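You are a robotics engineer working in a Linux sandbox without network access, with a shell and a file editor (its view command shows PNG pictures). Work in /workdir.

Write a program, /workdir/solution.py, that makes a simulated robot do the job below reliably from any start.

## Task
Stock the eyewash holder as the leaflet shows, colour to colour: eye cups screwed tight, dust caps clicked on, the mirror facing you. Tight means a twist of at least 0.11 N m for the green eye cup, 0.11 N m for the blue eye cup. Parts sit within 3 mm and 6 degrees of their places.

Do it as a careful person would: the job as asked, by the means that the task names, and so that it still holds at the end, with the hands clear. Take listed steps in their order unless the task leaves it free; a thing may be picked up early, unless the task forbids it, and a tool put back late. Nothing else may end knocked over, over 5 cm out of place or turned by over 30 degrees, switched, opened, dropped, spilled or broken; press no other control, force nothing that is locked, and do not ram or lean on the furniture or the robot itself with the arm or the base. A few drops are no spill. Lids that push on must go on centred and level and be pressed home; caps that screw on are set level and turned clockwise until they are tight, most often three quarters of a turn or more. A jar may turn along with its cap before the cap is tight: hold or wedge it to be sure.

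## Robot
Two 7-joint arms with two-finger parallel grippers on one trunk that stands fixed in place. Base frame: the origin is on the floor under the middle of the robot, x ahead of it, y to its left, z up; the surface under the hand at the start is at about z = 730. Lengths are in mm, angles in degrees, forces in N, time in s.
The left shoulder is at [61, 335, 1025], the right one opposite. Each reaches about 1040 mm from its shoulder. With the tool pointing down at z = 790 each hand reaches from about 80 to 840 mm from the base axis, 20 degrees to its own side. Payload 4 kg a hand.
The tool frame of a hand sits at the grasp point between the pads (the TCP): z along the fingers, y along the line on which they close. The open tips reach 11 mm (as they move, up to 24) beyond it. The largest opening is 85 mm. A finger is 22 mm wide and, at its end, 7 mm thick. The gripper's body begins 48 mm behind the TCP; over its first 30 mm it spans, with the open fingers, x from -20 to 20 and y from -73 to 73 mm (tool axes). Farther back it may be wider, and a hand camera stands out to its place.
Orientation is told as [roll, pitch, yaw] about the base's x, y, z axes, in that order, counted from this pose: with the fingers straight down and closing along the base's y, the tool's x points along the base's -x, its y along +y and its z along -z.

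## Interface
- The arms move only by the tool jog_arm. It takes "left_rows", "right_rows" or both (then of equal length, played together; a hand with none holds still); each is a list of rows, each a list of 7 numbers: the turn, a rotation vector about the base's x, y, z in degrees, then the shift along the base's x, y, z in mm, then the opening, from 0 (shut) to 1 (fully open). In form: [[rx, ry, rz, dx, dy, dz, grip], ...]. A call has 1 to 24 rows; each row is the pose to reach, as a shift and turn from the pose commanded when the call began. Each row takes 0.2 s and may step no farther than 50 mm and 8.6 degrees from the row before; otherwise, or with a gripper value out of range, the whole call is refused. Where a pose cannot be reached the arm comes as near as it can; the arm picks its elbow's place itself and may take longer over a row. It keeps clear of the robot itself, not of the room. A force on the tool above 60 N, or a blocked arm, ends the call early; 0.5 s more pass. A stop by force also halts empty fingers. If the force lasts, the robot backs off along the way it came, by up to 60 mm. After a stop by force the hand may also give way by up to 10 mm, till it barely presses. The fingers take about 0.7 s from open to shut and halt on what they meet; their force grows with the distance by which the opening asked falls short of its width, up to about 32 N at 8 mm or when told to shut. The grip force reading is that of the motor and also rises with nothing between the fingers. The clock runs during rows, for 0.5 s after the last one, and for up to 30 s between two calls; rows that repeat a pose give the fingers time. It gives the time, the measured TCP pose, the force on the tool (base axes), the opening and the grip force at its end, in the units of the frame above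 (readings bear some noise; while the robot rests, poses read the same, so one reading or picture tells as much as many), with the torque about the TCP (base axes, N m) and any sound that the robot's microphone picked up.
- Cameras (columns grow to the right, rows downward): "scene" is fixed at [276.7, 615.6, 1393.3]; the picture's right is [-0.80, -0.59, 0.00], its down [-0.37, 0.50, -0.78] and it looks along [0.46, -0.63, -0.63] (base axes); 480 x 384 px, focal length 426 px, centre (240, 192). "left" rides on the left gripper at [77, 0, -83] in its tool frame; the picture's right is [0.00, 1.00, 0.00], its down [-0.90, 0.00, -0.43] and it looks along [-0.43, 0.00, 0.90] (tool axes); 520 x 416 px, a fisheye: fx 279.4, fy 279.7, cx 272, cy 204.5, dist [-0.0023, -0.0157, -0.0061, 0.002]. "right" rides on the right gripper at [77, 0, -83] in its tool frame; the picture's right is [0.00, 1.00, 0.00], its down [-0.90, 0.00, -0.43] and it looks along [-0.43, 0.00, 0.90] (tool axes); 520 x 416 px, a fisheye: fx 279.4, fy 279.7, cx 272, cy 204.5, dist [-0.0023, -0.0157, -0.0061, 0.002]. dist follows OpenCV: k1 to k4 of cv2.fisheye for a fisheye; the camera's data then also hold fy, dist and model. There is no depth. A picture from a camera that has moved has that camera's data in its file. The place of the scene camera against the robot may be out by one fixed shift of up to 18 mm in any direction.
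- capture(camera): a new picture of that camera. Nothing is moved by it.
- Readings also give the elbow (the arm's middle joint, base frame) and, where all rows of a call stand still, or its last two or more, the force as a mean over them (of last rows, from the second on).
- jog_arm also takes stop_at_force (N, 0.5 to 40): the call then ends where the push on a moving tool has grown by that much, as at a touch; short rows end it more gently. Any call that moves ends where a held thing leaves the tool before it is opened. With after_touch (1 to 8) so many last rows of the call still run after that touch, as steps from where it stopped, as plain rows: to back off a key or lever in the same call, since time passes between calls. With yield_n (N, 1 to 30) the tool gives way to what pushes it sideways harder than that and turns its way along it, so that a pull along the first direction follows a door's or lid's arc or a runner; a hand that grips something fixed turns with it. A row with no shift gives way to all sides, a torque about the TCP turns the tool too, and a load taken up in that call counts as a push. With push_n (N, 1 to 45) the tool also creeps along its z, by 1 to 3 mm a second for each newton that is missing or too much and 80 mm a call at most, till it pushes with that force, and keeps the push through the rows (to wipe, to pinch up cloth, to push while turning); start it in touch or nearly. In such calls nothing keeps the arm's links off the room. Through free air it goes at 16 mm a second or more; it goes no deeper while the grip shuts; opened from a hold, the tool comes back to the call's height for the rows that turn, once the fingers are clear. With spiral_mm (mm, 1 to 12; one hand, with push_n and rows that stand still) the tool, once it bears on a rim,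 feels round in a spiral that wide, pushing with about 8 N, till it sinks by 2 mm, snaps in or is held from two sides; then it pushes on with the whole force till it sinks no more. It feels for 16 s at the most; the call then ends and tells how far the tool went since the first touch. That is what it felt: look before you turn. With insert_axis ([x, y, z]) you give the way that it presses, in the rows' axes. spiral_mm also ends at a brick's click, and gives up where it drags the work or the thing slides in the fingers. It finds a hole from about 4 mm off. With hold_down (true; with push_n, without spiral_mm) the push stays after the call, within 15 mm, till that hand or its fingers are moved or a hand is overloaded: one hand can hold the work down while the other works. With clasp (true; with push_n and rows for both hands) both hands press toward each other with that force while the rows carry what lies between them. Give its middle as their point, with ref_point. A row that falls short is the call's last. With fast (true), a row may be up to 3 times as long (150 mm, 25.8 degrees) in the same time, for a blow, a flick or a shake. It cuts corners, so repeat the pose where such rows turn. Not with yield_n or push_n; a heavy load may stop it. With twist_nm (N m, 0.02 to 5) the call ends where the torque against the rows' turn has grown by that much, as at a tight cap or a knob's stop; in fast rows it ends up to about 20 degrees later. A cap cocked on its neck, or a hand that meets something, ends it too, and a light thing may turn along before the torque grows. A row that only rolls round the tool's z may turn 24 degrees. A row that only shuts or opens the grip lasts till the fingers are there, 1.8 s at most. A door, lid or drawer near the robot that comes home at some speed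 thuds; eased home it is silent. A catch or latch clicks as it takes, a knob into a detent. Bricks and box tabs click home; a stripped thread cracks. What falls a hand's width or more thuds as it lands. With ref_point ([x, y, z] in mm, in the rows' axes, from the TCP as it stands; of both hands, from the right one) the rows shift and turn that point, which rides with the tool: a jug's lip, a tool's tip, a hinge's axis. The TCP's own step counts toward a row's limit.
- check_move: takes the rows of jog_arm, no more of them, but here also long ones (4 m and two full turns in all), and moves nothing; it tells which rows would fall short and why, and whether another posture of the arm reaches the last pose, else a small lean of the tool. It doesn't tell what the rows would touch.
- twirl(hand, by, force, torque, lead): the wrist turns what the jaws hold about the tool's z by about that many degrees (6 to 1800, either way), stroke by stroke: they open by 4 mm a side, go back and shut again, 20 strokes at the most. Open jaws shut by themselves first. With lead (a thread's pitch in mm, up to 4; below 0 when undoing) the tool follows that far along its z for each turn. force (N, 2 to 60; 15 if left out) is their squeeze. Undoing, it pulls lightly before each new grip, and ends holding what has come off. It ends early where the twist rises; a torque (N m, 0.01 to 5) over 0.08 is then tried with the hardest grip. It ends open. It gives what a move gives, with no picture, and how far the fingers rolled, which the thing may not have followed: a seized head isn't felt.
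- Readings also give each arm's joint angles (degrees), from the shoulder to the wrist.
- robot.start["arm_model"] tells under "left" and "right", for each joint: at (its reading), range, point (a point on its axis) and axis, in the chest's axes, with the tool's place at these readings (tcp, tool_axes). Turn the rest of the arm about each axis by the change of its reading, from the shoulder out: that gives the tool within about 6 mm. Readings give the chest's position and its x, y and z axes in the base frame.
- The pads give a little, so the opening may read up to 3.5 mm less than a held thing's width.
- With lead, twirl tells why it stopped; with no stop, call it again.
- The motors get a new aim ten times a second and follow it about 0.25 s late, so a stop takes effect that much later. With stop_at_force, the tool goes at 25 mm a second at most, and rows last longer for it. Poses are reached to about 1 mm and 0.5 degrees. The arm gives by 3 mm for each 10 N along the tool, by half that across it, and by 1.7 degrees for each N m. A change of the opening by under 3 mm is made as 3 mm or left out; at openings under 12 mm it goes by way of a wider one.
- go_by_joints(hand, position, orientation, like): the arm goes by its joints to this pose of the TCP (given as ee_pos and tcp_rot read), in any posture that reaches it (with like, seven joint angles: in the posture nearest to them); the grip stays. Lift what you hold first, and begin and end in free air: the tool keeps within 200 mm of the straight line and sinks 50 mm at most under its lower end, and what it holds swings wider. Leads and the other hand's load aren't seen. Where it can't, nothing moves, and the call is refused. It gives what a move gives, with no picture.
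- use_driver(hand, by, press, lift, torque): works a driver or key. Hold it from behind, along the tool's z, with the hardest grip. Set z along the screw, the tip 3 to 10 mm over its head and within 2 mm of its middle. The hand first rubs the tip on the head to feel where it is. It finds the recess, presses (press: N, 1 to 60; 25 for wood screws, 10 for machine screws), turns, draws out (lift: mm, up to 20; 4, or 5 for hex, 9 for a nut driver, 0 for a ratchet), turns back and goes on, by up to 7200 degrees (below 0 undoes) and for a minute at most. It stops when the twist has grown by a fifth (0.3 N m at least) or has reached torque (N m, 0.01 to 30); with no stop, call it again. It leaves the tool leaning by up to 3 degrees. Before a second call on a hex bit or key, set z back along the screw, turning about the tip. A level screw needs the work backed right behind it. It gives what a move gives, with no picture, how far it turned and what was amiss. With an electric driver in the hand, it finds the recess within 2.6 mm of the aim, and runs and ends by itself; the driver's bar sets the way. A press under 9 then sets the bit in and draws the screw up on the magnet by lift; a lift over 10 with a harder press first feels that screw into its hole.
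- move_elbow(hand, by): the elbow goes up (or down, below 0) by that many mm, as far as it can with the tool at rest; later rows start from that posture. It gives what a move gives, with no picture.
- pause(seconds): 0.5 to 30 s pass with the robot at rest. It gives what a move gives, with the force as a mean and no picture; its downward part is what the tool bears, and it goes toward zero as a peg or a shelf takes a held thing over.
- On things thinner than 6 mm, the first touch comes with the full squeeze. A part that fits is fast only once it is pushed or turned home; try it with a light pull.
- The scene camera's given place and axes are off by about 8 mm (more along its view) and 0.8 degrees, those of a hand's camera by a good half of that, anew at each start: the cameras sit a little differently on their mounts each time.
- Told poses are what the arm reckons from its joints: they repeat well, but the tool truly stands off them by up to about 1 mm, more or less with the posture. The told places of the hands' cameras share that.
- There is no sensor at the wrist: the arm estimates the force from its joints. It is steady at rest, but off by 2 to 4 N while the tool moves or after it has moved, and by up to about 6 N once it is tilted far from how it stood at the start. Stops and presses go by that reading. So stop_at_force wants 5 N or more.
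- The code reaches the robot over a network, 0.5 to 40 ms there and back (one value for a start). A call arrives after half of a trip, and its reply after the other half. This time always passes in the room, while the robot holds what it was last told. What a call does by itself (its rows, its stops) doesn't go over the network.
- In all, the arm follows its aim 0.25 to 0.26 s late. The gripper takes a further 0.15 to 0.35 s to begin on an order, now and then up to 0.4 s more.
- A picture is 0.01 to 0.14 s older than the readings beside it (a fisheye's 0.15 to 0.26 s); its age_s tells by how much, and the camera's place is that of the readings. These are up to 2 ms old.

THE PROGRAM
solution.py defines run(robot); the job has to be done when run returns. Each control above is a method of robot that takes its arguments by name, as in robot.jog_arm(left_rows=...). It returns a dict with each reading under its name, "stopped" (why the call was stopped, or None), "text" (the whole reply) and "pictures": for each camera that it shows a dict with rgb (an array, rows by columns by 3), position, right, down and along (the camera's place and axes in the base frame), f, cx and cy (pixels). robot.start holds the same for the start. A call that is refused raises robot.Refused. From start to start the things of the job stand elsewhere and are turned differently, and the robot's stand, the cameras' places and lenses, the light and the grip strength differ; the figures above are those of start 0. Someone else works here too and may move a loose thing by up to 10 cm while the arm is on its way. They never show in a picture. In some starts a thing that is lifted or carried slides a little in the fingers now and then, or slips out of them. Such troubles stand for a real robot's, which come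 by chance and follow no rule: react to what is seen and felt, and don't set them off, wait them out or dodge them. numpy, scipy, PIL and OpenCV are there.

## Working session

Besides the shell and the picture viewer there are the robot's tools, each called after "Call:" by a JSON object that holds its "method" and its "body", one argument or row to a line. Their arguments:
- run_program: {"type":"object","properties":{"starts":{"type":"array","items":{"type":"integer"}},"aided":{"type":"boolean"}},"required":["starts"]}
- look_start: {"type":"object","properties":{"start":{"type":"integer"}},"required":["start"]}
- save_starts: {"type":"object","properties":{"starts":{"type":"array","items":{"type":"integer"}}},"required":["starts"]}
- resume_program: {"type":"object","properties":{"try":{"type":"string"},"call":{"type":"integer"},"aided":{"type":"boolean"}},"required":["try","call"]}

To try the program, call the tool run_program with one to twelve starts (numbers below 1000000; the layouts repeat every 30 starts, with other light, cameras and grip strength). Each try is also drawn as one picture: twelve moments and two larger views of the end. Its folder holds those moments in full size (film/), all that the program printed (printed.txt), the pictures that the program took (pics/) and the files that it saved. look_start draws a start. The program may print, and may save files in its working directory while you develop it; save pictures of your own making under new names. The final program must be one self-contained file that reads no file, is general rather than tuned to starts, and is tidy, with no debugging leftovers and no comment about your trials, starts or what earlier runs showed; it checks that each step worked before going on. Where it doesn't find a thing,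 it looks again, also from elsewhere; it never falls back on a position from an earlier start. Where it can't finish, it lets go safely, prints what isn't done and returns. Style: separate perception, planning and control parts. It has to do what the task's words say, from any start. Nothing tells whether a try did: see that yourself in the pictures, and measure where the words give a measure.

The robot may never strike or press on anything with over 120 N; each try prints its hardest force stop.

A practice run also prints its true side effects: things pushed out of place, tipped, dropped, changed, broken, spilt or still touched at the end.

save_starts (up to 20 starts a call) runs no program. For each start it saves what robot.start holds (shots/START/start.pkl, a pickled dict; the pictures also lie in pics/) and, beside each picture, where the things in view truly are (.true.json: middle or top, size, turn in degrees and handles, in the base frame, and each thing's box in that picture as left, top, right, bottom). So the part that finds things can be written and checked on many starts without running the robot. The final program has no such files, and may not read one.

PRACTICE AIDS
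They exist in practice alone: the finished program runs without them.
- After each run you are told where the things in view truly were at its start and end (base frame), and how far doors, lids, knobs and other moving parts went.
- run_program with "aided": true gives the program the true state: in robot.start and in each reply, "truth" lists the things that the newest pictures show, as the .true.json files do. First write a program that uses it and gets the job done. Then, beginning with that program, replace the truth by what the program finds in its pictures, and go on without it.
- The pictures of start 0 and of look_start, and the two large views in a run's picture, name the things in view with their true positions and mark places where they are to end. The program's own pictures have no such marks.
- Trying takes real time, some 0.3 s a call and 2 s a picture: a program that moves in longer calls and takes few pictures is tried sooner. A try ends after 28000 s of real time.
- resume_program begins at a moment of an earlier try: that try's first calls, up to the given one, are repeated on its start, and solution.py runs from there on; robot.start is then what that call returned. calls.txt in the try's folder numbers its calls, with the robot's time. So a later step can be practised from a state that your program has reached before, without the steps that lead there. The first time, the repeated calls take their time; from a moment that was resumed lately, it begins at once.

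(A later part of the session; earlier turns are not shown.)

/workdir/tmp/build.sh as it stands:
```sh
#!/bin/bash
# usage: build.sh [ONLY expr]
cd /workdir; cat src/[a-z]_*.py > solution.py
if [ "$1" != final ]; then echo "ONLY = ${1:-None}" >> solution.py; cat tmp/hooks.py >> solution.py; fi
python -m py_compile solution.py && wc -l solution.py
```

```bash
cd /workdir && cat src/c_perception.py
```

```text
# ======================================================================================
# Perception
# ======================================================================================

HUES = {"green": 210, "blue": 137, "pink": 21, "yellow": 282}
SATURATIONS = {
    "green": (0.28, 0.42, 9), "blue": (0.3, 0.42, 9), "pink": (0.2, 0.34, 9), "yellow": (0.35, 0.55, 9),
    "pale green": (0.15, 0.25, 0.42), "pale blue": (0.18, 0.24, 0.38), "pale pink": (0.04, 0.12, 9),
    "pale yellow": (0.08, 0.2, 9)}
WHITE_OVER_TABLE = vec(1.13, 1, 0.91)


@dataclass
class Camera:
    """What is learnt about a hand's camera: how far it is off its told place, and how it shows grey."""
    mount: np.ndarray = field(default_factory=lambda: np.zeros(6))
    grey: np.ndarray = None


class View:
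    """A picture of a hand's camera."""

    def __init__(self, picture, tool, opening, camera):
        self.lens, self.camera, self.tones = picture, camera, {}
        self.rgb = cv2.GaussianBlur(np.asarray(picture["rgb"], np.float32), (0, 0), 0.6)
        u, _, v = np.linalg.svd(np.column_stack([picture["right"], picture["down"], picture["along"]]))
        self.told = Frame(vec(*picture["position"]), u @ v)
        self.tool = tool
        self.hand = Thing(gripper(int(round(np.clip(opening, 0, 85)))), tool)
        self.set_mount(camera.mount)

    def set_mount(self, mount):
        self.frame = self.told @ Frame(mount[:3], turned_by(mount[3:]))
        self.eye = self.frame.origin

    def project(self, points):
        local, lens = self.frame.into(points), self.lens
        off_axis = np.hypot(local[..., 0], local[..., 1]) + 1e-9
        angle = np.minimum(np.arctan2(off_axis, local[..., 2]), 1.4)
        scale = angle * np.polyval([*lens["dist"][::-1], 1], angle * angle) / off_axis
        return np.stack([lens["f"] * scale * local[..., 0] + lens["cx"],
                         lens["fy"] * scale * local[..., 1] + lens["cy"]], -1)

    def covers(self, pixels):
        """Which pixels lie in the picture and within the lens's bright circle."""
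        rows, columns = self.rgb.shape[:2]
        inside = np.all((pixels > 4) & (pixels < [columns - 5, rows - 5]), -1)
        return inside & (np.linalg.norm(pixels - [self.lens["cx"], self.lens["cy"]], axis=-1) < 268)

    def sees(self, points, things=()):
        """Which points are in the picture, with neither the hand nor one of the things before them."""
        sight = points - self.eye
        distance = np.linalg.norm(sight, axis=1)
        rays = sight / distance[:, None]
        seen = self.covers(self.project(points))
        for thing in (self.hand, *things):
            seen[seen] = thing.depth(self.eye, rays[seen]) > distance[seen] - 1.0
        return seen

    @cached_property
    def slopes(self):
        return [cv2.Sobel(cv2.GaussianBlur(self.rgb, (0, 0), 0.8), -1, *way, scale=0.25) for way in ((1, 0), (0, 1))]

    @cached_property
    def shades(self):
        """Hue, saturation and brightness (1 for the table) of each pixel."""
        balanced = cv2.GaussianBlur(self.rgb, (0, 0), 0.7) / self.camera.grey.astype(np.float32) + 0.08
        red, blue = np.log(balanced[..., 0] / balanced[..., 1]), np.log(balanced[..., 2] / balanced[..., 1])
        return np.degrees(np.arctan2(blue, red)), np.hypot(red, blue), balanced.mean(2) / 1.08

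    def tone(self, colour):
        """How well each pixel has a colour, from 0 to 1."""
        if colour not in self.tones:
            hue, saturation, brightness = self.shades
            if colour == "bright":
                tone = ramp(saturation, 0.2, 0.08) * np.log(brightness + 0.3)
            elif colour == "white":
                tone = ramp(saturation, 0.13, 0.07) * ramp(brightness, 0.5, 0.75)
            else:
                faint, clear, most = SATURATIONS[colour]
                tone = (ramp(np.abs(wrap(hue - HUES[colour.split()[-1]])), 38, 20)
                        * ramp(saturation, faint, clear) * ramp(saturation, most + 0.12, most))
                if colour.startswith("pale"):
                    tone *= ramp(brightness, 0.6, 0.85)
            self.tones[colour] = tone.astype(np.float32)
        return self.tones[colour]


def grey_from_table(views):
    """How a camera shows a grey as bright as the table, whose colour is the commonest one on it."""
    spots = level_grid((440, 900), (-500, 500), 25.0, TABLE).reshape(-1, 3)
    colours = np.vstack([sample(view.rgb, view.project(spots[view.sees(spots)])) for view in views])
    chroma = np.log(colours + 3)
    chroma -= chroma.mean(1, keepdims=True)
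    alike = np.linalg.norm(chroma[::4, None] - chroma, axis=2) < 0.04
    return np.median(colours[alike[alike.sum(1).argmax()]], 0) * WHITE_OVER_TABLE


def level_grid(x_range, y_range, step, height):
    x, y = np.meshgrid(np.arange(*x_range, step), np.arange(*y_range, step), indexing="ij")
    return np.stack([x, y, np.full_like(x, height)], -1)


def sample(image, pixels):
    """Values of an image between its pixels."""
    flat = np.asarray(pixels, np.float32).reshape(-1, 2)
    padded = np.resize(flat, (-(-len(flat) // 1024), 1024, 2))
    values = cv2.remap(image, padded, None, cv2.INTER_LINEAR)
    return values.reshape(-1, *image.shape[2:])[:len(flat)].reshape(*np.shape(pixels)[:-1], *image.shape[2:])


def outline(view, thing, others=()):
    """Points where the thing should show an edge and the edges' directions, both in the thing's frame,
    and the share of its edges that nothing else hides."""
    kind, eye = thing.kind, thing.frame.into(view.eye)
    pixel = np.linalg.norm(eye - kind.middle) / view.lens["f"]
    starts, ends = (np.vstack(e) for e in zip(*(s.edges(eye) for s in kind.solids if s.traced)))
    spans = np.linalg.norm(np.cross(ends - starts, unit(starts - eye)), axis=1)
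    marks = np.arange(0.5, spans.sum(), max(1.6 * pixel, spans.sum() / 900))
    edge = np.searchsorted(np.cumsum(spans), marks)
    points = ends[edge] + (starts - ends)[edge] * ((np.cumsum(spans)[edge] - marks) / spans[edge])[:, None]
    along = unit(ends - starts)[edge]
    across = unit(np.cross(along, points - eye)) * 0.35
    distance = np.linalg.norm(points - eye, axis=1)
    (depth_a, solid_a, normal_a), (depth_b, solid_b, normal_b) = (
        kind.cast(eye, unit(points + side * across - eye)) for side in (-1, 1))
    depth_a, depth_b = np.minimum(depth_a, 1e4), np.minimum(depth_b, 1e4)
    colours = np.array([str(s.colour) for s in kind.solids])
    unhidden = np.maximum(depth_a, depth_b) > distance - 1.0
    shows = (colours[solid_a] != colours[solid_b]) | (np.maximum(depth_a, depth_b) > distance + 5)
    if kind.creased:
        shows |= np.abs(normal_a[:, 2] - normal_b[:, 2]) > 0.6
    keep = unhidden & shows & (np.minimum(depth_a, depth_b) < 1e4)
    if kind.stand:
        keep &= thing.frame.out(points)[:, 2] > TABLE + TRAY_FLOOR + kind.stand
    whole = max(1, keep.sum())
    for side in (-1, 1):
        keep[keep] = view.sees(thing.frame.out(points[keep] + side * across[keep] * 6 * pixel), others)
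    return points[keep], along[keep], keep.sum() / whole


def edge_normals(view, points, along):
    pixels = view.project(points)
    tangent = unit(view.project(points + 0.1 * along) - pixels)
    return pixels, np.stack([tangent[..., 1], -tangent[..., 0]], -1)


def find_edges(view, pixels, normals, reach):
    """Look for an edge to either side of each pixel: its offset along the normal and its contrast."""
    step = 0.25
    offsets = np.arange(-reach - 1, reach + 1.01, step)
    aside = np.stack([normals[:, 1], -normals[:, 0]], -1)[:, None]
    line = pixels[:, None] + offsets[None, :, None] * normals[:, None]
    profile = sum(sample(view.rgb, line + k * aside) for k in (-0.7, 0, 0.7)) / 3
    slope = np.linalg.norm(profile[:, 6:] - profile[:, :-6], axis=2)
    before, at, after = slope[:, :-2], slope[:, 1:-1], slope[:, 2:]
    offsets = offsets[4:-4]
    peaks = np.where((at >= before) & (at > after), np.sqrt(at) * np.exp(-0.7 * (offsets / reach) ** 2), 0)
    each, best = np.arange(len(pixels)), peaks.argmax(1)
    before, at, after = before[each, best], at[each, best], after[each, best]
    fine = np.clip((before - after) / (2 * (before - 2 * at + after) - 1e-9), -1, 1)
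    return offsets[best] + step * fine, np.where(peaks[each, best] > 0, at, 0)


class Matches:
    """The edges of a picture that belong to a thing's outline."""

    def __init__(self, view, frame, points, along, reach):
        self.view, self.points = view, points
        pixels, self.normals = edge_normals(view, frame.out(points), along @ frame.axes.T)
        self.offset, self.contrast = find_edges(view, pixels, self.normals, reach)
        self.pixels = pixels + self.normals * self.offset[:, None]
        self.weight = np.clip((self.contrast - 4) / 14, 0, 1) ** 0.5

    def errors(self, frame):
        return ((self.view.project(frame.out(self.points)) - self.pixels) * self.normals).sum(1) * self.weight


def displaced(frame, amounts, freedoms, pivot):
    """The frame after a motion: `freedoms` has one row (shift, turn about the pivot) for each amount."""
    motion = amounts @ freedoms
    turn = turned_by(motion[3:])
    return Frame(pivot + turn @ (frame.origin - pivot) + motion[:3], turn @ frame.axes)


def solve(errors, count, softness):
    """Robust least squares for some amounts that are expected to be of the order of 1."""
    def all_errors(amounts):
        misfit = errors(amounts) / softness
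        return np.r_[np.sign(misfit) * np.sqrt(np.log1p(misfit ** 2)) * softness, 0.5 * amounts]
    return least_squares(all_errors, np.zeros(count), max_nfev=8, diff_step=None).x


def on_table(kind):
    """The ways in which a standing thing may be off: two shifts and, unless it is round, a turn."""
    return np.diag([10.0, 10, 0, 0, 0, 15])[[0, 1, 5] if kind.period else [0, 1]]


def fit(view, thing, freedoms, others=(), pivot=None):
    """Move a thing until its outline lies on the picture's edges."""
    frame, pivot = thing.frame, thing.middle if pivot is None else pivot
    points, along, in_sight = outline(view, thing, others)
    if len(points) < 12:
        return Thing(thing.kind, frame, 0.0, 0.0)
    for reach in (3.0, 2.0, 1.5):
        matches = Matches(view, frame, points, along, reach)
        total = solve(lambda a: matches.errors(displaced(thing.frame, a, freedoms, pivot)), len(freedoms), reach / 4)
        frame = displaced(thing.frame, total, freedoms, pivot)
    matches = Matches(view, frame, points, along, 1.5)
    return Thing(thing.kind, frame, float(np.mean(matches.weight * np.exp(-matches.offset ** 2))), in_sight)


def calibrate(views, holder):
    """Find a camera's mount, and the holder's place, from views of the sockets from several sides."""
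    freedoms, scale = on_table(HOLDER), vec(4, 4, 4, 0.6, 0.6, 0.6)
    frames = [fit(view, holder_seen, freedoms).frame for view, holder_seen in zip(views, holder)]
    start, pivot = frames[0], frames[0].origin
    outlines = [outline(view, Thing(HOLDER, frame))[:2] for view, frame in zip(views, frames)]

    def apply(amounts):
        for view in views:
            view.set_mount(amounts[:6] * scale)
        return displaced(start, amounts[6:], freedoms, pivot)

    def errors(amounts):
        frame = apply(amounts)
        return np.concatenate([m.errors(frame) for m in matches])

    for reach, softness in ((2.5, 8.0), (2.5, 1.0), (1.5, 0.5)):
        matches = [Matches(view, frame, *lines, reach) for view, frame, lines in zip(views, frames, outlines)]
        amounts = solve(errors, 9, softness)
        frames = [apply(amounts)] * len(views)
    return amounts[:6] * scale, frames[0], float(np.median(np.abs(errors(amounts))))


def surface(view, thing, others=()):
    """Points of the thing that the camera should see, by their colours, in the thing's frame."""
    points, normals, owner = thing.kind.skin(max(3.0, round(thing.kind.radius / 14)))
    squareness = (unit(thing.frame.into(view.eye) - points) * normals).sum(1)
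    shown = squareness > 0.35
    shown[shown] = view.sees(thing.frame.out(points[shown]), (thing, *others))
    colours = np.array([solid.colour for solid in thing.kind.solids])[owner]
    groups = {colour: points[shown & (colours == colour)] for colour in set(colours[shown])}
    return {colour: group[::1 + len(group) // 60] for colour, group in groups.items() if len(group) >= 6}


def colour_agreement(view, groups, place):
    """How well the picture has the expected colours; `place` puts points of the thing into the room."""
    shares = [sample(view.tone(colour), view.project(place(points))).mean(-1) for colour, points in groups.items()]
    return (np.min(shares, 0) + np.mean(shares, 0)) / 2 if shares else 0.0


@lru_cache(maxsize=None)
def key_patterns(kind, step):
    """The turns to try for a kind, and for each one pattern a key patch: plus inside, minus around it."""
    gap = kind.key[0][2] / 25
    rim = gap + max(7.0, 2.5 * gap)
    half = max(math.hypot(length / 2, width / 2 + abs(y)) for _, _, length, width, y in kind.key) + rim + step
    x, y = np.mgrid[-math.ceil(half / step):math.ceil(half / step) + 1,
                    -math.ceil(half / step):math.ceil(half / step) + 1] * step

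    def pattern(yaw, length, width, offset):
        u, v = np.tensordot(about_z(yaw)[:2, :2].T, [x, y], 1)
        beyond = np.hypot(u, v) - length / 2
        if kind.period:
            beyond = np.maximum(np.abs(u) - length / 2, np.abs(v - offset) - width / 2)
        inside, to_gap, to_rim = (ramp(beyond, edge + step / 2, edge - step / 2) for edge in (0, gap, rim))
        return (inside / inside.sum() - (to_rim - to_gap) / (to_rim - to_gap).sum()).astype(np.float32)

    yaws = np.arange(-180, kind.period - 180, 7.5) if kind.period else [-90]
    return yaws, [[pattern(yaw, *patch[2:]) for patch in kind.key] for yaw in yaws]


def sightings(view, kind, area, floor, count, others):
    """The places in an area where the key patches of a kind stand out the most."""
    step = max(2.5, kind.radius / 36)
    yaws, patterns = key_patterns(kind, step)
    border = len(patterns[0][0]) // 2
    wider = [(low - border * step, high + border * step) for low, high in area]
    grids = [level_grid(*wider, step, floor + height) for _, height, *_ in kind.key]
    pixels = [view.project(grid) for grid in grids]
    maps = [sample(view.tone(colour), at) * view.covers(at) for (colour, *_), at in zip(kind.key, pixels)]
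    responses = [sum(cv2.matchTemplate(m, p, cv2.TM_CCORR) for m, p in zip(maps, turned)) / len(maps)
                 for turned in patterns]
    best, turn = np.max(responses, 0), np.argmax(responses, 0)
    places = grids[0][border:-border, border:-border]
    apart = 2 * round(kind.key[0][2] / step / 3) + 1
    peaks = np.argwhere((best >= cv2.dilate(best, np.ones((apart, apart)))) & (best > 0.04))
    peaks = peaks[np.argsort(-best[tuple(peaks.T)])][:12 * count]
    peaks = peaks[view.sees(places[tuple(peaks.T)], others)][:count]
    return [Thing(kind, Frame.upright(*places[i, j, :2], floor, yaws[turn[i, j]])) for i, j in peaks]


def nudge(view, thing, others, frames, shifts):
    """Try a thing in some frames, each with many shifts, and keep what suits colours and edges best."""
    groups, (points, along, _) = surface(view, thing, others), outline(view, thing, others)
    if len(points) < 12:
        return thing
    points, along = points[::1 + len(points) // 120], along[::1 + len(points) // 120]
    options = []
    for frame in frames:
        normals = edge_normals(view, frame.out(points), along @ frame.axes.T)[1]
        pixels = view.project(frame.out(points) + shifts[:, None])
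        across = sum(sample(slope, pixels) * normals[:, [k]] for k, slope in enumerate(view.slopes))
        edges = np.sqrt(np.minimum(np.linalg.norm(across, axis=-1), 25)).mean(-1)
        merit = edges * (0.3 + colour_agreement(view, groups, lambda p, f=frame: f.out(p) + shifts[:, None]))
        options.append((merit.max(), frame.shifted(shifts[merit.argmax()])))
    return Thing(thing.kind, max(options, key=lambda option: option[0])[1])


def spread(span, first, second):
    """A square of shifts along two directions."""
    steps = np.linspace(-span, span, 13)
    return np.array([a * first + b * second for a in steps for b in steps])


def measure(view, thing, others=(), span=9.0):
    """Find exactly where a thing stands that is known roughly, and score how well it shows there."""
    if span:
        turns = (-3, 0, 3) if thing.kind.period else (0,)
        frames = [Frame(thing.frame.origin, about_z(turn) @ thing.frame.axes) for turn in turns]
        thing = nudge(view, thing, others, frames, spread(span, *np.eye(3)[:2]))
    return rated(view, fit(view, thing, on_table(thing.kind), others), others)


def rated(view, thing, others=()):
    """Take the colours into a fitted thing's score.  It counts against it if some are out of sight."""
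    groups = surface(view, thing, others)
    agreement = colour_agreement(view, groups, thing.frame.out)
    if len(groups) < len({solid.colour for solid in thing.kind.solids}):
        agreement *= 0.7
    return replace(thing, score=float(thing.score * agreement))


def detect(view, kind, area, floor_at, others=(), count=4):
    """Things of a kind that seem to stand in an area, the likeliest first."""
    found = []
    for thing in sightings(view, kind, area, floor_at(None), count, others):
        rise = floor_at(thing.frame.origin) - thing.frame.origin[2]
        sight = thing.frame.origin + UP * kind.key[0][1] - view.eye
        found.append(measure(view, Thing(kind, thing.frame.shifted(sight * rise / sight[2])), others))
    return sorted(found, key=lambda thing: -thing.merit)


def cross_check(views, thing, others):
    """Score a thing by all the views that should show it."""
    seen = [measure(view, thing, others, span=0) for view in views if np.linalg.norm(thing.middle - view.eye) < 520]
    weights = np.array([float(ramp(s.in_sight, 0.3, 0.8)) for s in seen])
    scores = np.array([s.score * (s.apart(thing) < 6) for s in seen])
    return Thing(thing.kind, thing.frame, math.sqrt(thing.merit * (weights @ scores) / (weights.sum() + 0.5)))


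def overlap(a, b):
    """Whether two things would stand in each other."""
    return b.kind.distance(b.frame.into(a.frame.out(a.kind.skin(12.0)[0])), 0.0) < -3 or (
        a.kind is b.kind and a.apart(b) < a.kind.key[0][2] * 0.7)


def search(views, kind, area, floor_at, others, count):
    """Up to `count` things of a kind in an area, by the evidence of several views."""
    candidates = []
    for view in views:
        nearby = [(max(low, middle - 400), min(high, middle + 400)) for (low, high), middle in zip(area, view.eye)]
        if all(high - low > 30 for low, high in nearby):
            candidates += detect(view, kind, nearby, floor_at, others, count + 2)
    distinct = []
    for thing in sorted(candidates, key=lambda thing: -thing.merit):
        if thing.merit > 0.12 and not any(overlap(thing, other) for other in (*others, *distinct)):
            distinct.append(thing)
    checked = [cross_check(views, thing, others) for thing in distinct[:count + 3]]
    return sorted(checked, key=lambda thing: -thing.score)[:count]


def measure_in_hand(view, thing, others):
    """Find how a thing sits between the fingers, where it can slide and swing in the plane of the pads."""
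    x, y, z = view.tool.axes.T
    freedoms = np.array([[*2 * x, 0, 0, 0], [*2 * z, 0, 0, 0], [0, 0, 0, *3 * y]])
    pads = view.tool.origin + 10 * z
    best = rated(view, fit(view, thing, freedoms, others, pads), others)
    for swing, span in ((12, 9.0), (4, 3.0)):
        frames = [displaced(thing.frame, vec(0, 0, turn / 3), freedoms, pads) for turn in np.linspace(-swing, swing, 9)]
        thing = nudge(view, thing, others, frames, spread(span, x, z))
    slipped = rated(view, fit(view, thing, freedoms, others, pads), others)
    return slipped if slipped.score > 1.15 * best.score else best


WORKING_AREA = ((400, 960), (-560, 560))
SEEN = 0.25


class Scene:
    """What is known to be on the table."""

    def __init__(self):
        self.holder, self.trays, self.loose, self.stocked = None, [], [], {}

    def things(self, *left_out):
        everything = [self.holder, *self.stocked.values(), *self.loose, *self.trays]
        return [thing for thing in everything if thing is not None and thing not in left_out]

    def tray_under(self, point):
        return next((tray for tray in self.trays if np.all(np.abs(tray.frame.into(point)[:2]) < TRAY.high[:2])), None)

    def floor_at(self, point):
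        return TABLE + TRAY_FLOOR * (point is None or self.tray_under(point) is not None)

    def put_holder(self, frame):
        """Note a new place of the holder; what is in it goes along."""
        if self.holder is None:
            self.holder = Thing(HOLDER, frame)
        change = frame @ self.holder.frame.inverse()
        for thing in (self.holder, *self.stocked.values()):
            thing.frame = change @ thing.frame

    def find_holder(self, views, area=WORKING_AREA):
        found = [thing for view in views for thing in detect(view, HOLDER, area, lambda _: TABLE, count=2)]
        best = max(found, key=lambda thing: thing.merit, default=None)
        if best is None or best.merit < SEEN:
            return False
        self.put_holder(best.frame)
        return True

    def find_trays(self, views):
        found = search(views, TRAY, ((400, 790), WORKING_AREA[1]), lambda _: TABLE, [self.holder], 2)
        self.trays = [tray for tray in found if tray.score > SEEN]
        return len(self.trays) == 2

    def find_parts(self, views, wanted):
        """Look for so many loose parts of each kind, on the trays first; tell whether all were found."""
        self.loose = []
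        front = min(tray.frame.origin[0] for tray in self.trays) - TRAY.high[1] - 40
        table = ((front, WORKING_AREA[0][1]), WORKING_AREA[1])
        for kind in sorted(wanted, key=lambda kind: -kind.height):
            others, found = self.things(*self.trays), []
            if kind not in BOTTLES.values():
                for tray in self.trays:
                    area = [(middle - 135, middle + 135) for middle in tray.frame.origin[:2]]
                    found += [part for part in search(views, kind, area, self.floor_at, others, wanted[kind])
                              if part.score > 0.18 and self.tray_under(part.frame.origin)]
            if len(found) < wanted[kind] and kind is not MIRROR:
                found += [part for part in search(views, kind, table, self.floor_at, others + found, wanted[kind])
                          if part.score > SEEN]
            self.loose += [self._squared(part) for part in sorted(found, key=lambda part: -part.score)[:wanted[kind]]]
        return len(self.loose) == sum(wanted.values())

    def _squared(self, part):
        """The part with its front toward the robot; round parts are taken to be turned like their tray."""
        tray = self.tray_under(part.frame.origin)
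        yaw = tray.frame.yaw if tray and not part.kind.period else part.frame.yaw
        return Thing(part.kind, Frame.upright(*part.frame.origin, wrap(yaw + 90, 180) - 90), part.score)

    def follow(self, view, thing, hiding=()):
        """Measure a thing anew, and look around for it if it has gone; tell whether it was seen."""
        others = [*self.things(thing, *self.trays), *hiding]
        seen = measure(view, thing, others)
        if seen.merit < SEEN + 0.1 and thing not in self.stocked.values():
            area = [(middle - 130, middle + 130) for middle in thing.frame.origin[:2]]
            floor_at = self.floor_at if thing is not self.holder else lambda _: TABLE
            around = [found for found in detect(view, thing.kind, area, floor_at, others, 6)
                      if found.merit > max(SEEN + 0.1, 1.5 * seen.merit)
                      and not any(overlap(found, other) for other in others if other not in self.stocked.values())]
            if around:
                seen = around[0] if thing is self.holder else self._squared(around[0])
        if seen.merit < SEEN:
            return False
        if thing is self.holder:
            self.put_holder(seen.frame)
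        else:
            thing.frame = seen.frame
        return True

    def follow_around(self, view, part):
        """Measure a loose part anew, with whatever is near it and well in sight."""
        for thing in (self.holder, *self.loose):
            near = thing is not part and thing.apart(part) < 80 + thing.kind.radius
            if near and outline(view, thing, self.things(thing, *self.trays))[2] > 0.7:
                self.follow(view, thing)
        return self.follow(view, part)
```

```bash
cd /workdir && tmp/build.sh
```

```text
1821 solution.py
```

Call:
{"method": "run_program", "body": {
  "starts": [0,3]
}}

```text
start 0: the program ran to its end; ended at 1962 s after 1228 calls; force stops 0; side effects: eye green bottle on the floor; eye blue bottle on the floor; eye yellow pod1 on the floor; eye yellow pod3 on the floor; picture: runs/020_start0/film.png
truly, at the start (base frame, mm): eyewash holder middle [633.0, -18.0, 786.0], turned 106.0 degrees; green eyewash bottle middle [834.0, 162.0, 795.0], turned 68.0 degrees; pink pod middle [569.0, 313.0, 775.0], turned -89.0 degrees; pink pod middle [568.0, 363.0, 775.0], turned -89.0 degrees; pink pod middle [619.0, 314.0, 775.0], turned -89.0 degrees; pink pod middle [618.0, 364.0, 775.0], turned -89.0 degrees; eye pad pack middle [676.0, 343.0, 765.0], turned -89.0 degrees; blue eyewash bottle middle [838.0, -145.0, 795.0], turned -111.0 degrees; yellow pod middle [582.0, -332.0, 775.0], turned -102.0 degrees; yellow pod middle [571.0, -381.0, 775.0], turned -102.0 degrees; yellow pod middle [630.0, -343.0, 775.0], turned -102.0 degrees; yellow pod middle [620.0, -392.0, 775.0], turned -102.0 degrees; eye pad pack middle [681.0, -383.0, 765.0], turned -102.0 degrees; mirror middle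 [732.0, 350.0, 793.0], turned -89.0 degrees; green eye cup middle [652.0, 245.0, 755.0], turned -89.0 degrees; green dust cap middle [578.0, 247.0, 743.0], turned -89.0 degrees
truly, at the end (base frame, mm): eyewash holder middle [581.0, -9.0, 786.0], turned -90.0 degrees; pink pod middle [569.0, 313.0, 775.0], turned -89.0 degrees; pink pod middle [567.0, 363.0, 775.0], turned -89.0 degrees; pink pod middle [619.0, 314.0, 775.0], turned -89.0 degrees; pink pod middle [617.0, 364.0, 775.0], turned -89.0 degrees; eye pad pack middle [676.0, 343.0, 765.0], turned -89.0 degrees; blue eyewash bottle middle [367.0, -259.0, 26.0], turned 102.0 degrees; yellow pod middle [543.0, 374.0, 744.0], turned -3.0 degrees; yellow pod middle [452.0, -278.0, 9.0], turned -165.0 degrees; yellow pod middle [452.0, -314.0, 739.0], turned -60.0 degrees; yellow pod middle [66.0, -1667.0, 9.0], turned -79.0 degrees; eye pad pack middle [681.0, -383.0, 765.0], turned -102.0 degrees; mirror middle [625.0, -9.0, 797.0], turned -90.0 degrees; green eye cup middle [652.0, 245.0, 755.0], turned -89.0 degrees; green dust cap middle [578.0, 247.0, 743.0], turned -89.0 degrees; blue eye cup middle [677.0, -281.0, 755.0], turned -102.0 degrees

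pink pod 1: no hand can bring it to its place.
pink pod 1: no hand can bring it to its place.
pink pod 1: no hand can bring it to its place.
pink pod 2: no hand can bring it to its place.
solution.py:465: RuntimeWarning: overflow encountered in matmul
  near = to_middle @ to_middle - (rays @ to_middle) ** 2 < self.kind.radius ** 2
solution.py:465: RuntimeWarning: overflow encountered in square
  near = to_middle @ to_middle - (rays @ to_middle) ** 2 < self.kind.radius ** 2
solution.py:465: RuntimeWarning: invalid value encountered in subtract
  near = to_middle @ to_middle - (rays @ to_middle) ** 2 < self.kind.radius ** 2
solution.py:89: RuntimeWarning: overflow encountered in matmul
  return (np.asarray(points) - self.origin) @ self.axes
  sqnorm = x.dot(x)
pink pod 2: no hand can bring it to its place.
solution.py:80: RuntimeWarning: overflow encountered in matmul
  return Frame(self.out(other.origin), self.axes @ other.axes)
solution.py:86: RuntimeWarning: overflow encountered in matmul
  return np.asarray(points) @ self.axes.T + self.origin
solution.py:86: RuntimeWarning: invalid value encountered in matmul
  return np.asarray(points) @ self.axes.T + self.origin
solution.py:89: RuntimeWarning: invalid value encountered in matmul
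  return (np.asarray(points) - self.origin) @ self.axes
solution.py:80: RuntimeWarning: invalid value encountered in matmul
  return Frame(self.out(other.origin), self.axes @ other.axes)
pink pod 2: no hand can bring it to its place.
solution.py:83: RuntimeWarning: invalid value encountered in matmul
  return Frame(-self.origin @ self.axes, self.axes.T)
 1463, in run
    self.persist(slot.name, self.stock, slot)
    ~~~~~~~~~~~~^^^^^^^^^^^^^^^^^^^^^^^^^^^^^
  File "solution.py", line 1480, in persist
    self.survey()
    ~~~~~~~~~~~^^
  File "solution.py", line 1778, in g
    r = f(*a, **k); after(r, *a, **k); return r
                    ~~~~~^^^^^^^^^^^^
  File "solution.py", line 1802, in <lambda>
    _wrap(Job, 'survey', lambda r, j: _say('survey', [(t.kind.name, t.frame.origin[:2].round().tolist(), round(t.frame.yaw), round(t.score, 2)) for t in j.scene.things()]))
                                                                                                         ~~~~~^^^^^^^^^^^^^
ValueError: cannot convert float NaN to integer

time 1962.4 cpu 622

start 3: the program ran to its end; ended at 1286 s after 814 calls; force stops 0; side effects: none; picture: runs/020_start3/film.png
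truly, at the start (base frame, mm): eyewash holder middle [558.0, 47.0, 786.0], turned -1.0 degrees; green eyewash bottle middle [627.0, 203.0, 799.0], turned 70.0 degrees; pink pod middle [453.0, 265.0, 775.0], turned -89.0 degrees; pink pod middle [452.0, 315.0, 775.0], turned -89.0 degrees; pink pod middle [503.0, 265.0, 775.0], turned -89.0 degrees; pink pod middle [502.0, 315.0, 775.0], turned -89.0 degrees; eye pad pack middle [561.0, 294.0, 765.0], turned -89.0 degrees; blue eyewash bottle middle [710.0, -191.0, 795.0], turned 180.0 degrees; yellow pod middle [433.0, -327.0, 775.0], turned -91.0 degrees; yellow pod middle [432.0, -377.0, 775.0], turned -91.0 degrees; yellow pod middle [483.0, -328.0, 775.0], turned -91.0 degrees; yellow pod middle [482.0, -378.0, 775.0], turned -91.0 degrees; eye pad pack middle [540.0, -357.0, 765.0], turned -91.0 degrees; mirror middle [617.0, 300.0, 793.0], turned -89.0 degrees; green eye cup middle [536.0, 196.0, 755.0], turned -89.0 degrees; green dust cap middle [462.0, 199.0, 743.0], turned -89.0 degrees
truly, at the end (base frame, mm): eyewash holder middle [582.0, -24.0, 786.0], turned -90.0 degrees; green eyewash bottle middle [598.0, 88.0, 803.0], turned 9.0 degrees; pink pod middle [453.0, 264.0, 775.0], turned -89.0 degrees; pink pod middle [452.0, 314.0, 775.0], turned -89.0 degrees; pink pod middle [503.0, 265.0, 775.0], turned -89.0 degrees; pink pod middle [502.0, 315.0, 775.0], turned -89.0 degrees; eye pad pack middle [560.0, 294.0, 765.0], turned -89.0 degrees; blue eyewash bottle middle [599.0, -136.0, 803.0], turned -169.0 degrees; yellow pod middle [433.0, -327.0, 775.0], turned -91.0 degrees; yellow pod middle [432.0, -377.0, 775.0], turned -91.0 degrees; yellow pod middle [483.0, -328.0, 775.0], turned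 -91.0 degrees; yellow pod middle [482.0, -378.0, 775.0], turned -91.0 degrees; eye pad pack middle [540.0, -357.0, 765.0], turned -91.0 degrees; mirror middle [591.0, -32.0, 794.0], turned -78.0 degrees; green eye cup middle [598.0, 88.0, 875.0], turned -109.0 degrees; green dust cap middle [598.0, 88.0, 896.0], turned -75.0 degrees
low pod 2: no hand can bring it to its place.
yellow pod 2: no hand can bring it to its place.
yellow pod 2: no hand can bring it to its place.
yellow pod 3: no hand can bring it to its place.
solution.py:465: RuntimeWarning: overflow encountered in matmul
  near = to_middle @ to_middle - (rays @ to_middle) ** 2 < self.kind.radius ** 2
solution.py:465: RuntimeWarning: overflow encountered in square
  near = to_middle @ to_middle - (rays @ to_middle) ** 2 < self.kind.radius ** 2
solution.py:465: RuntimeWarning: invalid value encountered in subtract
  near = to_middle @ to_middle - (rays @ to_middle) ** 2 < self.kind.radius ** 2
solution.py:89: RuntimeWarning: overflow encountered in matmul
  return (np.asarray(points) - self.origin) @ self.axes
  sqnorm = x.dot(x)
yellow pod 3: no hand can bring it to its place.
solution.py:83: RuntimeWarning: overflow encountered in matmul
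  return Frame(-self.origin @ self.axes, self.axes.T)
solution.py:86: RuntimeWarning: invalid value encountered in matmul
  return np.asarray(points) @ self.axes.T + self.origin
solution.py:86: RuntimeWarning: overflow encountered in matmul
  return np.asarray(points) @ self.axes.T + self.origin
solution.py:86: RuntimeWarning: invalid value encountered in add
  return np.asarray(points) @ self.axes.T + self.origin
solution.py:80: RuntimeWarning: overflow encountered in matmul
  return Frame(self.out(other.origin), self.axes @ other.axes)
solution.py:80: RuntimeWarning: invalid value encountered in matmul
  return Frame(self.out(other.origin), self.axes @ other.axes)
yellow pod 3: no hand can bring it to its place.
 1463, in run
    self.persist(slot.name, self.stock, slot)
    ~~~~~~~~~~~~^^^^^^^^^^^^^^^^^^^^^^^^^^^^^
  File "solution.py", line 1480, in persist
    self.survey()
    ~~~~~~~~~~~^^
  File "solution.py", line 1778, in g
    r = f(*a, **k); after(r, *a, **k); return r
                    ~~~~~^^^^^^^^^^^^
  File "solution.py", line 1802, in <lambda>
    _wrap(Job, 'survey', lambda r, j: _say('survey', [(t.kind.name, t.frame.origin[:2].round().tolist(), round(t.frame.yaw), round(t.score, 2)) for t in j.scene.things()]))
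                                                                                                         ~~~~~^^^^^^^^^^^^^
ValueError: cannot convert float NaN to integer

time 1285.9 cpu 210
```

```bash
cd /workdir && cut -c1-230 runs/020_start3/log.txt | head -150
```

```text
[23 t=39 v6]   follow holder True score 0.51 sight 1.00 [555.   48.5 730. ] d [0.2 0.6] yaw -0.7
[26 t=43 v7]   follow holder True score 0.57 sight 1.00 [557.1  50.5 730. ] d [2.1 2.1] yaw -0.7
[29 t=47 v8]   follow holder True score 0.53 sight 1.00 [552.9  45.6 730. ] d [-4.2 -4.9] yaw -0.7
[32 t=50 v9]   follow holder True score 0.54 sight 1.00 [554.9  43.4 730. ] d [ 2.  -2.2] yaw -0.7
[35 t=54 v10]   follow holder True score 0.55 sight 1.00 [559.4  41.8 730. ] d [ 4.5 -1.5] yaw -1.0
[35 t=54 v10] calibrate 5 [ 3.4 -4.7 -4.5 -0.4 -0.2  1.2] [557.9  46.3 730. ] misfit 0.21
[39 t=62 v11]   follow holder True score 0.35 sight 1.00 [558.1  50.7 730. ] d [0.2 4.3] yaw -0.7
[42 t=66 v12]   follow holder True score 0.32 sight 1.00 [553.1  47.8 730. ] d [-5.  -2.8] yaw -0.9
[45 t=70 v13]   follow holder True score 0.30 sight 1.00 [559.9  49.9 730. ] d [6.8 2. ] yaw -0.9
[48 t=74 v14]   follow holder True score 0.31 sight 1.00 [562.8  46.2 730. ] d [ 2.9 -3.7] yaw -0.7
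[51 t=77 v15]   follow holder True score 0.31 sight 1.00 [562.1  42.9 730. ] d [-0.7 -3.3] yaw -0.7
[51 t=77 v15] calibrate 5 [ 2.3 -1.7 -8.3 -0.2  0.6 -1.4] [557.1  45.5 730. ] misfit 0.18
[94 t=143 v29] survey [('holder', [559.0, 48.0], -2, 1.0), ('green bottle', [630.0, 203.0], -88, 0.44), ('blue bottle', [707.0, -193.0], -90, 0.44), ('mirror', [615.0, 294.0], -88, 0.63), ('yellow pod', [480.0, -328.0], -92, 0.63)
[98 t=159 v30]   follow holder True score 0.63 sight 1.00 [559.8  46.3 730. ] d [ 1.1 -1.4] yaw 0.7
[100 t=162 v30]   feel left False target [560.8 108.2 835.5] at [560.6 109.4 834.9] F [0.5, 0.2, -0.8]
[101 t=164 v30]   grip left 0 -> 8.0
[104 t=173 v30]   feel left False target [640.5 -26.  832.5] at [641.8 -25.5 835.2] F [2.0, 0.6, -3.7]
[105 t=175 v30]   grip left 34 -> 34.0
[109 t=180 v31]   follow holder True score 0.80 sight 1.00 [580.6 -24.1 730. ] d [0.4 2.3] yaw -88.4
[109 t=180 v31] choose green bottle [630.  202.6 734. ] Transfer(hand='left', pitch=30, take=150, put=90, cost=4.520224284882773)
[112 t=185 v32]   follow mirror True score 0.64 sight 1.00 [613.6 298.2 734. ] d [-1.5  4.2] yaw -88.3
[112 t=185 v32]   follow eye pad pack True score 0.74 sight 1.00 [559.7 290.5 734. ] d [-1.9 -3.2] yaw -87.5
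[112 t=185 v32]   follow green bottle True score 0.54 sight 1.00 [627.5 201.7 734. ] d [-2.6 -0.9] yaw -87.6
[114 t=191 v32]   feel left False target [627.1 200.9 818.5] at [626.5 201.8 817.7] F [0.8, -1.2, 0.1]
[119 t=195 v33]   bring miss [-0.1 -0.3] cmd-meas [-0.  -0.4  1. ]
[120 t=196 v33]   grip left 0 -> 50.3
[124 t=202 v34]   inhand score 0.41 sight 0.98 foot [ 0.1 -0.   0.9] pads [-0.2 -0.   0.8] swing 0.2
[124 t=202 v34]   follow holder True score 0.68 sight 0.45 [583.7 -27.9 730. ] d [ 3.1 -3.8] yaw -88.4
[127 t=206 v35]   inhand score 0.37 sight 0.96 foot [-0.  -0.  -0.1] pads [-0.1  0.  -0.1] swing 0.0
[127 t=206 v35]   follow holder True score 0.59 sight 0.42 [583.5 -27.3 730. ] d [-0.2  0.5] yaw -88.2
[132 t=211 v35]   bring miss [-0.3  0.4] cmd-meas [ 0.5 -0.8  1.6]
[133 t=214 v35] CALL jog_arm stopped in row 10 (left hand): the force on the tool changed by as much as was asked; the commanded pose now lies on the row's line, as far along as the tool got
[133 t=214 v35]   feel left True target [596.7  84.2 816.3] at [596.6  86.4 821.9] F [1.0, 0.3, -2.9]
[134 t=215 v35]   grip left 66 -> 66.0
[137 t=218 v36]   follow holder True score 0.61 sight 0.55 [583.5 -27.4 730. ] d [ 0. -0.] yaw -88.3
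[137 t=218 v36] PRINT The green bottle is in place.
[137 t=218 v36] choose blue bottle [ 706.8 -192.6  730. ] Transfer(hand='right', pitch=30, take=75, put=90, cost=4.2665923910744805)
[141 t=225 v37]   follow blue bottle True score 0.60 sight 1.00 [ 709.9 -190.7  730. ] d [3.1 2. ] yaw -90.0
[143 t=230 v37]   feel right False target [ 709.  -190.4  814.5] at [ 709.9 -190.4  815.4] F [0.5, 0.2, 1.6]
[149 t=235 v38]   bring miss [-0.2  0.6] cmd-meas [-0.9  0.1  0.1]
[150 t=237 v38]   grip right 0 -> 50.3
[154 t=242 v39]   inhand score 0.43 sight 0.97 foot [-0.1 -0.   0.9] pads [ 0.1 -0.   1. ] swing -0.2
[154 t=242 v39]   follow holder True score 0.55 sight 0.42 [582.3 -21.7 730. ] d [-1.3  5.7] yaw -90.8
[157 t=245 v40]   inhand score 0.43 sight 0.95 foot [-0.7 -0.   0.4] pads [-0.7 -0.   0.4] swing 0.0
[157 t=245 v40]   follow holder True score 0.58 sight 0.38 [582.  -22.2 730. ] d [-0.2 -0.5] yaw -90.9
[160 t=248 v40]   bring miss [-0.1 -0.3] cmd-meas [-0.8  0.1 -0.2]
[161 t=251 v40] CALL jog_arm stopped in row 10 (right hand): the force on the tool changed by as much as was asked; the commanded pose now lies on the row's line, as far along as the tool got
[161 t=251 v40]   feel right True target [ 595.6 -134.2  817.9] at [ 596.9 -134.4  822.6] F [1.8, -0.3, -2.0]
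[162 t=252 v40]   grip right 66 -> 65.6
[165 t=255 v41]   follow holder True score 0.40 sight 0.54 [582.1 -22.4 730. ] d [ 0.  -0.2] yaw -90.9
[165 t=255 v41] PRINT The blue bottle is in place.
[165 t=255 v41] choose green eye cup [541.  191.9 734. ] Transfer(hand='left', pitch=0, take=75, put=75, cost=4.279043169496719)
[169 t=261 v42]   follow mirror True score 0.68 sight 1.00 [612.8 300.5 734. ] d [-0.8  2.3] yaw -87.4
[169 t=261 v42]   follow eye pad pack True score 0.78 sight 1.00 [557.9 294.7 734. ] d [-1.8  4.2] yaw -87.4
[169 t=261 v42]   follow green dust cap True score 0.57 sight 1.00 [462.1 196.6 734. ] d [-0.1 -1.4] yaw -87.6
[169 t=261 v42]   follow green eye cup True score 0.58 sight 1.00 [536.1 195.4 734. ] d [-4.9  3.5] yaw -87.6
[171 t=264 v42]   feel left False target [536.1 195.4 774.2] at [535.7 194.5 773.6] F [0.2, -0.7, -0.7]
[173 t=265 v43]   bring miss [0.  0.2] cmd-meas [0.2 1.  0.1]
[174 t=267 v43]   grip left 0 -> 34.3
[178 t=272 v44]   inhand score 0.53 sight 0.80 foot [-0.3 -0.   1.9] pads [-1.1  0.   1.9] swing 1.2
[178 t=272 v44]   follow holder True score 0.58 sight 1.00 [584.1 -24.2 730. ] d [ 2.1 -1.8] yaw -88.2
[178 t=272 v44]   follow green bottle True score 0.42 sight 0.82 [597.2  87.3 738. ] d [-0.5 -1.9] yaw -88.2
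[181 t=274 v45]   inhand score 0.53 sight 0.79 foot [0.  0.  0.1] pads [-0.   0.   0.1] swing 0.1
[181 t=274 v45]   follow holder True score 0.53 sight 1.00 [584.2 -24.3 730. ] d [ 0.1 -0.1] yaw -88.2
[181 t=274 v45]   follow green bottle True score 0.45 sight 0.78 [597.1  87.2 738. ] d [-0.2  0. ] yaw -88.2
[185 t=279 v45]   bring miss [-0.1  0.3] cmd-meas [0.7 1.5 0.7]
[186 t=280 v45] CALL jog_arm stopped in row 2 (left hand): the force on the tool changed by as much as was asked; the commanded pose now lies on the row's line, as far along as the tool got
[186 t=280 v45]   feel left True target [599.1  88.  896. ] at [598.5  86.6 903.9] F [-0.5, -0.4, -2.7]
[190 t=291 v45]   grip right 0 -> 50.0
[191 t=352 v45] CALL twirl the twist at the wrist rose to the torque asked for None
[191 t=352 v45]   screw (702.0, True) [599.5  87.7 898.9]
[192 t=354 v45]   grip left 0 -> 34.9
[193 t=355 v45] CALL jog_arm stopped in row 3 (left hand): the force on the tool changed by as much as was asked; the commanded pose now lies on the row's line, as far along as the tool got
[193 t=355 v45]   feel left True target [599.5  87.7 910.9] at [599.1  87.8 902.6] F [-1.1, 0.5, -1.7]
[195 t=358 v45]   grip right 70 -> 70.4
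[197 t=361 v45]   grip left 48 -> 47.9
[200 t=364 v46]   follow holder True score 0.29 sight 1.00 [584.8 -26.1 730. ] d [ 0.6 -1.8] yaw -88.3
[200 t=364 v46] PRINT The green eye cup is in place.
[200 t=364 v46] choose blue eye cup [ 514.5 -254.1  734. ] Transfer(hand='right', pitch=0, take=105, put=105, cost=4.273996501705697)
[206 t=377 v47]   follow yellow pod True score 0.59 sight 0.74 [ 481.3 -327.5  734. ] d [1.4 0.6] yaw -92.1
[206 t=377 v47]   follow eye pad pack True score 0.82 sight 1.00 [ 538.  -357.7  734. ] d [1.2 0.3] yaw -92.5
[206 t=377 v47]   follow blue dust cap True score 0.69 sight 1.00 [ 441.6 -260.2  734. ] d [-8.   8.2] yaw -92.1
[206 t=377 v47]   follow blue eye cup True score 0.48 sight 1.00 [ 515.8 -258.8  734. ] d [ 1.3 -4.7] yaw -92.1
[208 t=381 v47]   feel right False target [ 515.8 -258.8  774.2] at [ 515.2 -258.   776.8] F [0.5, -0.2, 2.0]
[211 t=383 v48]   bring miss [-0.2 -0.2] cmd-meas [ 0.2 -0.9 -2.9]
[212 t=385 v48]   grip right 0 -> 34.3
[216 t=389 v49]   inhand score 0.53 sight 0.80 foot [-0.8 -0.   2.2] pads [-1.8 -0.   2.2] swing 1.3
[216 t=389 v49]   follow holder True score 0.75 sight 1.00 [582.6 -23.8 730. ] d [-2.2  2.3] yaw -91.0
[216 t=389 v49]   follow blue bottle True score 0.42 sight 0.83 [ 597.7 -135.2  738. ] d [-0.3  1.2] yaw -91.0
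[219 t=392 v50]   inhand score 0.54 sight 0.80 foot [-0.3 -0.  -0.2] pads [-0.3 -0.  -0.2] swing 0.0
[219 t=392 v50]   follow holder True score 0.76 sight 1.00 [582.4 -24.  730. ] d [-0.2 -0.1] yaw -91.0
[219 t=392 v50]   follow blue bottle True score 0.42 sight 0.80 [ 597.3 -135.4  738. ] d [-0.2 -0. ] yaw -91.0
[222 t=396 v50]   bring miss [-0.1 -0. ] cmd-meas [ 0.8 -1.1 -2.8]
[223 t=397 v50] CALL jog_arm stopped in row 2 (right hand): the force on the tool changed by as much as was asked; the commanded pose now lies on the row's line, as far along as the tool got
[223 t=397 v50]   feel right True target [ 600.7 -136.   899. ] at [ 599.7 -134.8  908.2] F [1.3, 1.4, 1.9]
[227 t=409 v50]   grip left 0 -> 50.3
[228 t=481 v50] CALL twirl the twist at the wrist rose to the torque asked for None
[228 t=481 v50]   screw (862.0, True) [ 598.5 -136.2  904.1]
[229 t=483 v50]   grip right 0 -> 34.9
[230 t=484 v50] CALL jog_arm stopped in row 3 (right hand): the force on the tool changed by as much as was asked; the commanded pose now lies on the row's line, as far along as the tool got
[230 t=484 v50]   feel right True target [ 598.5 -136.2  916.1] at [ 597.7 -136.2  905.9] F [-0.2, 0.1, -0.4]
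[232 t=486 v50]   grip left 70 -> 70.4
[234 t=489 v50]   grip right 48 -> 47.9
[237 t=492 v51]   follow holder True score 0.46 sight 0.77 [582.  -22.2 730. ] d [-0.4  1.8] yaw -91.1
[237 t=492 v51] PRINT The blue eye cup is in place.
[237 t=492 v51] choose green dust cap [462.1 196.6 734. ] Transfer(hand='left', pitch=0, take=60, put=75, cost=7.715110541005736)
[242 t=503 v52]   follow pink pod True score 0.62 sight 0.71 [451.7 263.9 734. ] d [0.5 0.6] yaw -87.6
[242 t=503 v52]   follow pink pod True score 0.49 sight 1.00 [449.7 313.6 734. ] d [0.8 0.6] yaw -87.6
[242 t=503 v52]   follow pink pod True score 0.65 sight 1.00 [501.4 265.8 734. ] d [0.5 0.5] yaw -87.6
[242 t=503 v52]   follow pink pod True score 0.64 sight 0.98 [499.5 315.6 734. ] d [4.8 5.7] yaw -87.6
[242 t=503 v52]   follow green dust cap True score 0.67 sight 1.00 [462.4 198.8 734. ] d [0.3 2.1] yaw -87.6
[244 t=507 v52]   feel left False target [462.4 198.8 759.4] at [462.1 197.5 762.5] F [-0.4, 0.0, 0.2]
[249 t=510 v53]   bring miss [0.2 0.2] cmd-meas [ 0.2  1.3 -3.3]
[250 t=512 v53]   grip left 0 -> 42.0
[254 t=517 v54]   inhand score 0.51 sight 0.84 foot [ 0.  -0.   0.9] pads [-0.9 -0.   1. ] swing 1.9
[254 t=517 v54]   follow holder True score 0.54 sight 1.00 [584.8 -23.5 730. ] d [ 2.8 -1.4] yaw -88.4
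[254 t=517 v54]   follow green eye cup True score 0.66 sight 0.86 [598.4  87.8 854. ] d [ 1.5 -2. ] yaw -88.4
[257 t=520 v55]   inhand score 0.49 sight 0.84 foot [-0.7 -0.   0.3] pads [ 0.2 -0.   0.3] swing -1.9
[257 t=520 v55]   follow holder True score 0.64 sight 1.00 [584.4 -23.5 730. ] d [-0.4  0.1] yaw -88.4
[257 t=520 v55]   follow green eye cup True score 0.60 sight 0.73 [597.7  88.  854. ] d [-0.5  0. ] yaw -88.4
[262 t=525 v55]   bring miss [-0.3 -0.1] cmd-meas [ 0.1  1.3 -3.2]
[263 t=527 v55] CALL jog_arm stopped in row 4 (left hand): the force on the tool changed by as much as was asked; the commanded pose now lies on the row's line, as far along as the tool got
[263 t=527 v55]   feel left True target [599.2  88.8 910.4] at [598.8  87.8 916.3] F [0.1, -0.8, 1.5]
[264 t=528 v55]   grip left 54 -> 54.1
[267 t=531 v55]   grip left 0 -> 0.0
[268 t=533 v55] CALL jog_arm stopped in row 3 (left hand): the force on the tool changed by as much as was asked; the commanded pose now lies on the row's line, as far along as the tool got
[268 t=533 v55]   feel left True target [597.7  88.  923.7] at [598.4  88.2 930.4] F [0.5, -0.2, 1.1]
[271 t=536 v55] CALL jog_arm None snap
[272 t=537 v55]   press done [598.1  87.8 932.9]
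[275 t=539 v56]   follow holder True score 0.59 sight 1.00 [584.4 -23.7 730. ] d [ 0.  -0.3] yaw -88.4
[275 t=539 v56] PRINT The green dust cap is in place.
[275 t=539 v56] choose blue dust cap [ 441.6 -260.2  734. ] Transfer(hand='right', pitch=0, take=150, put=105, cost=7.863574113186695)
[279 t=545 v57]   follow yellow pod True score 0.63 sight 1.00 [ 481.8 -328.1  734. ] d [ 0.5 -0.6] yaw -92.1
[279 t=545 v57]   follow yellow pod True score 0.62 sight 1.00 [ 432.1 -326.   734. ] d [ 5.3 -2.1] yaw -92.1
[279 t=545 v57]   follow blue dust cap True score 0.31 sight 1.00 [ 445.7 -258.3  734. ] d [4.1 1.9] yaw -92.1
[281 t=548 v57]   feel right False target [ 445.7 -258.3  759.4] at [ 446.9 -258.   759.7] F [1.3, -0.2, 1.3]
[287 t=553 v58]   bring miss [-0.1 -0.4] cmd-meas [-1.1 -1.4 -0.4]
[288 t=555 v58]   grip right 0 -> 42.0
[292 t=560 v59]   inhand score 0.59 sight 0.83 foot [0.1 0.  0.4] pads [-0.9  0.   0.4] swing 2.3
[292 t=560 v59]   follow holder True score 0.74 sight 1.00 [582.7 -23.8 730. ] d [-1.7 -0.1] yaw -91.0
[292 t=560 v59]   follow blue eye cup True score 0.59 sight 0.81 [ 598.2 -135.6  854. ] d [-0.6  3.1] yaw -91.0
[295 t=562 v60]   inhand score 0.51 sight 0.83 foot [ 0.1 -0.  -0.1] pads [-0.1 -0.  -0.1] swing 0.5
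[295 t=562 v60]   follow holder True score 0.58 sight 1.00 [582.9 -23.9 730. ] d [ 0.2 -0.1] yaw -91.0
[295 t=562 v60]   follow blue eye cup True score 0.50 sight 0.65 [ 597.7 -136.   854. ] d [-1.1  2.6] yaw -91.0
[300 t=568 v60]   bring miss [0.3 0.4] cmd-meas [-1.1 -0.3 -0.5]
[301 t=569 v60] CALL jog_arm stopped in row 4 (right hand): the force on the tool changed by as much as was asked; the commanded pose now lies on the row's line, as far along as the tool got
[301 t=569 v60]   feel right True target [ 597.7 -136.4  906.5] at [ 599.4 -135.8  913.6] F [1.9, 0.5, 2.3]
[302 t=570 v60]   grip right 54 -> 54.1
[305 t=574 v60]   grip right 0 -> 0.0
[306 t=576 v60] CALL jog_arm stopped in row 3 (right hand): the force on the tool changed by as much as was asked; the commanded pose now lies on the row's line, as far along as the tool got
```

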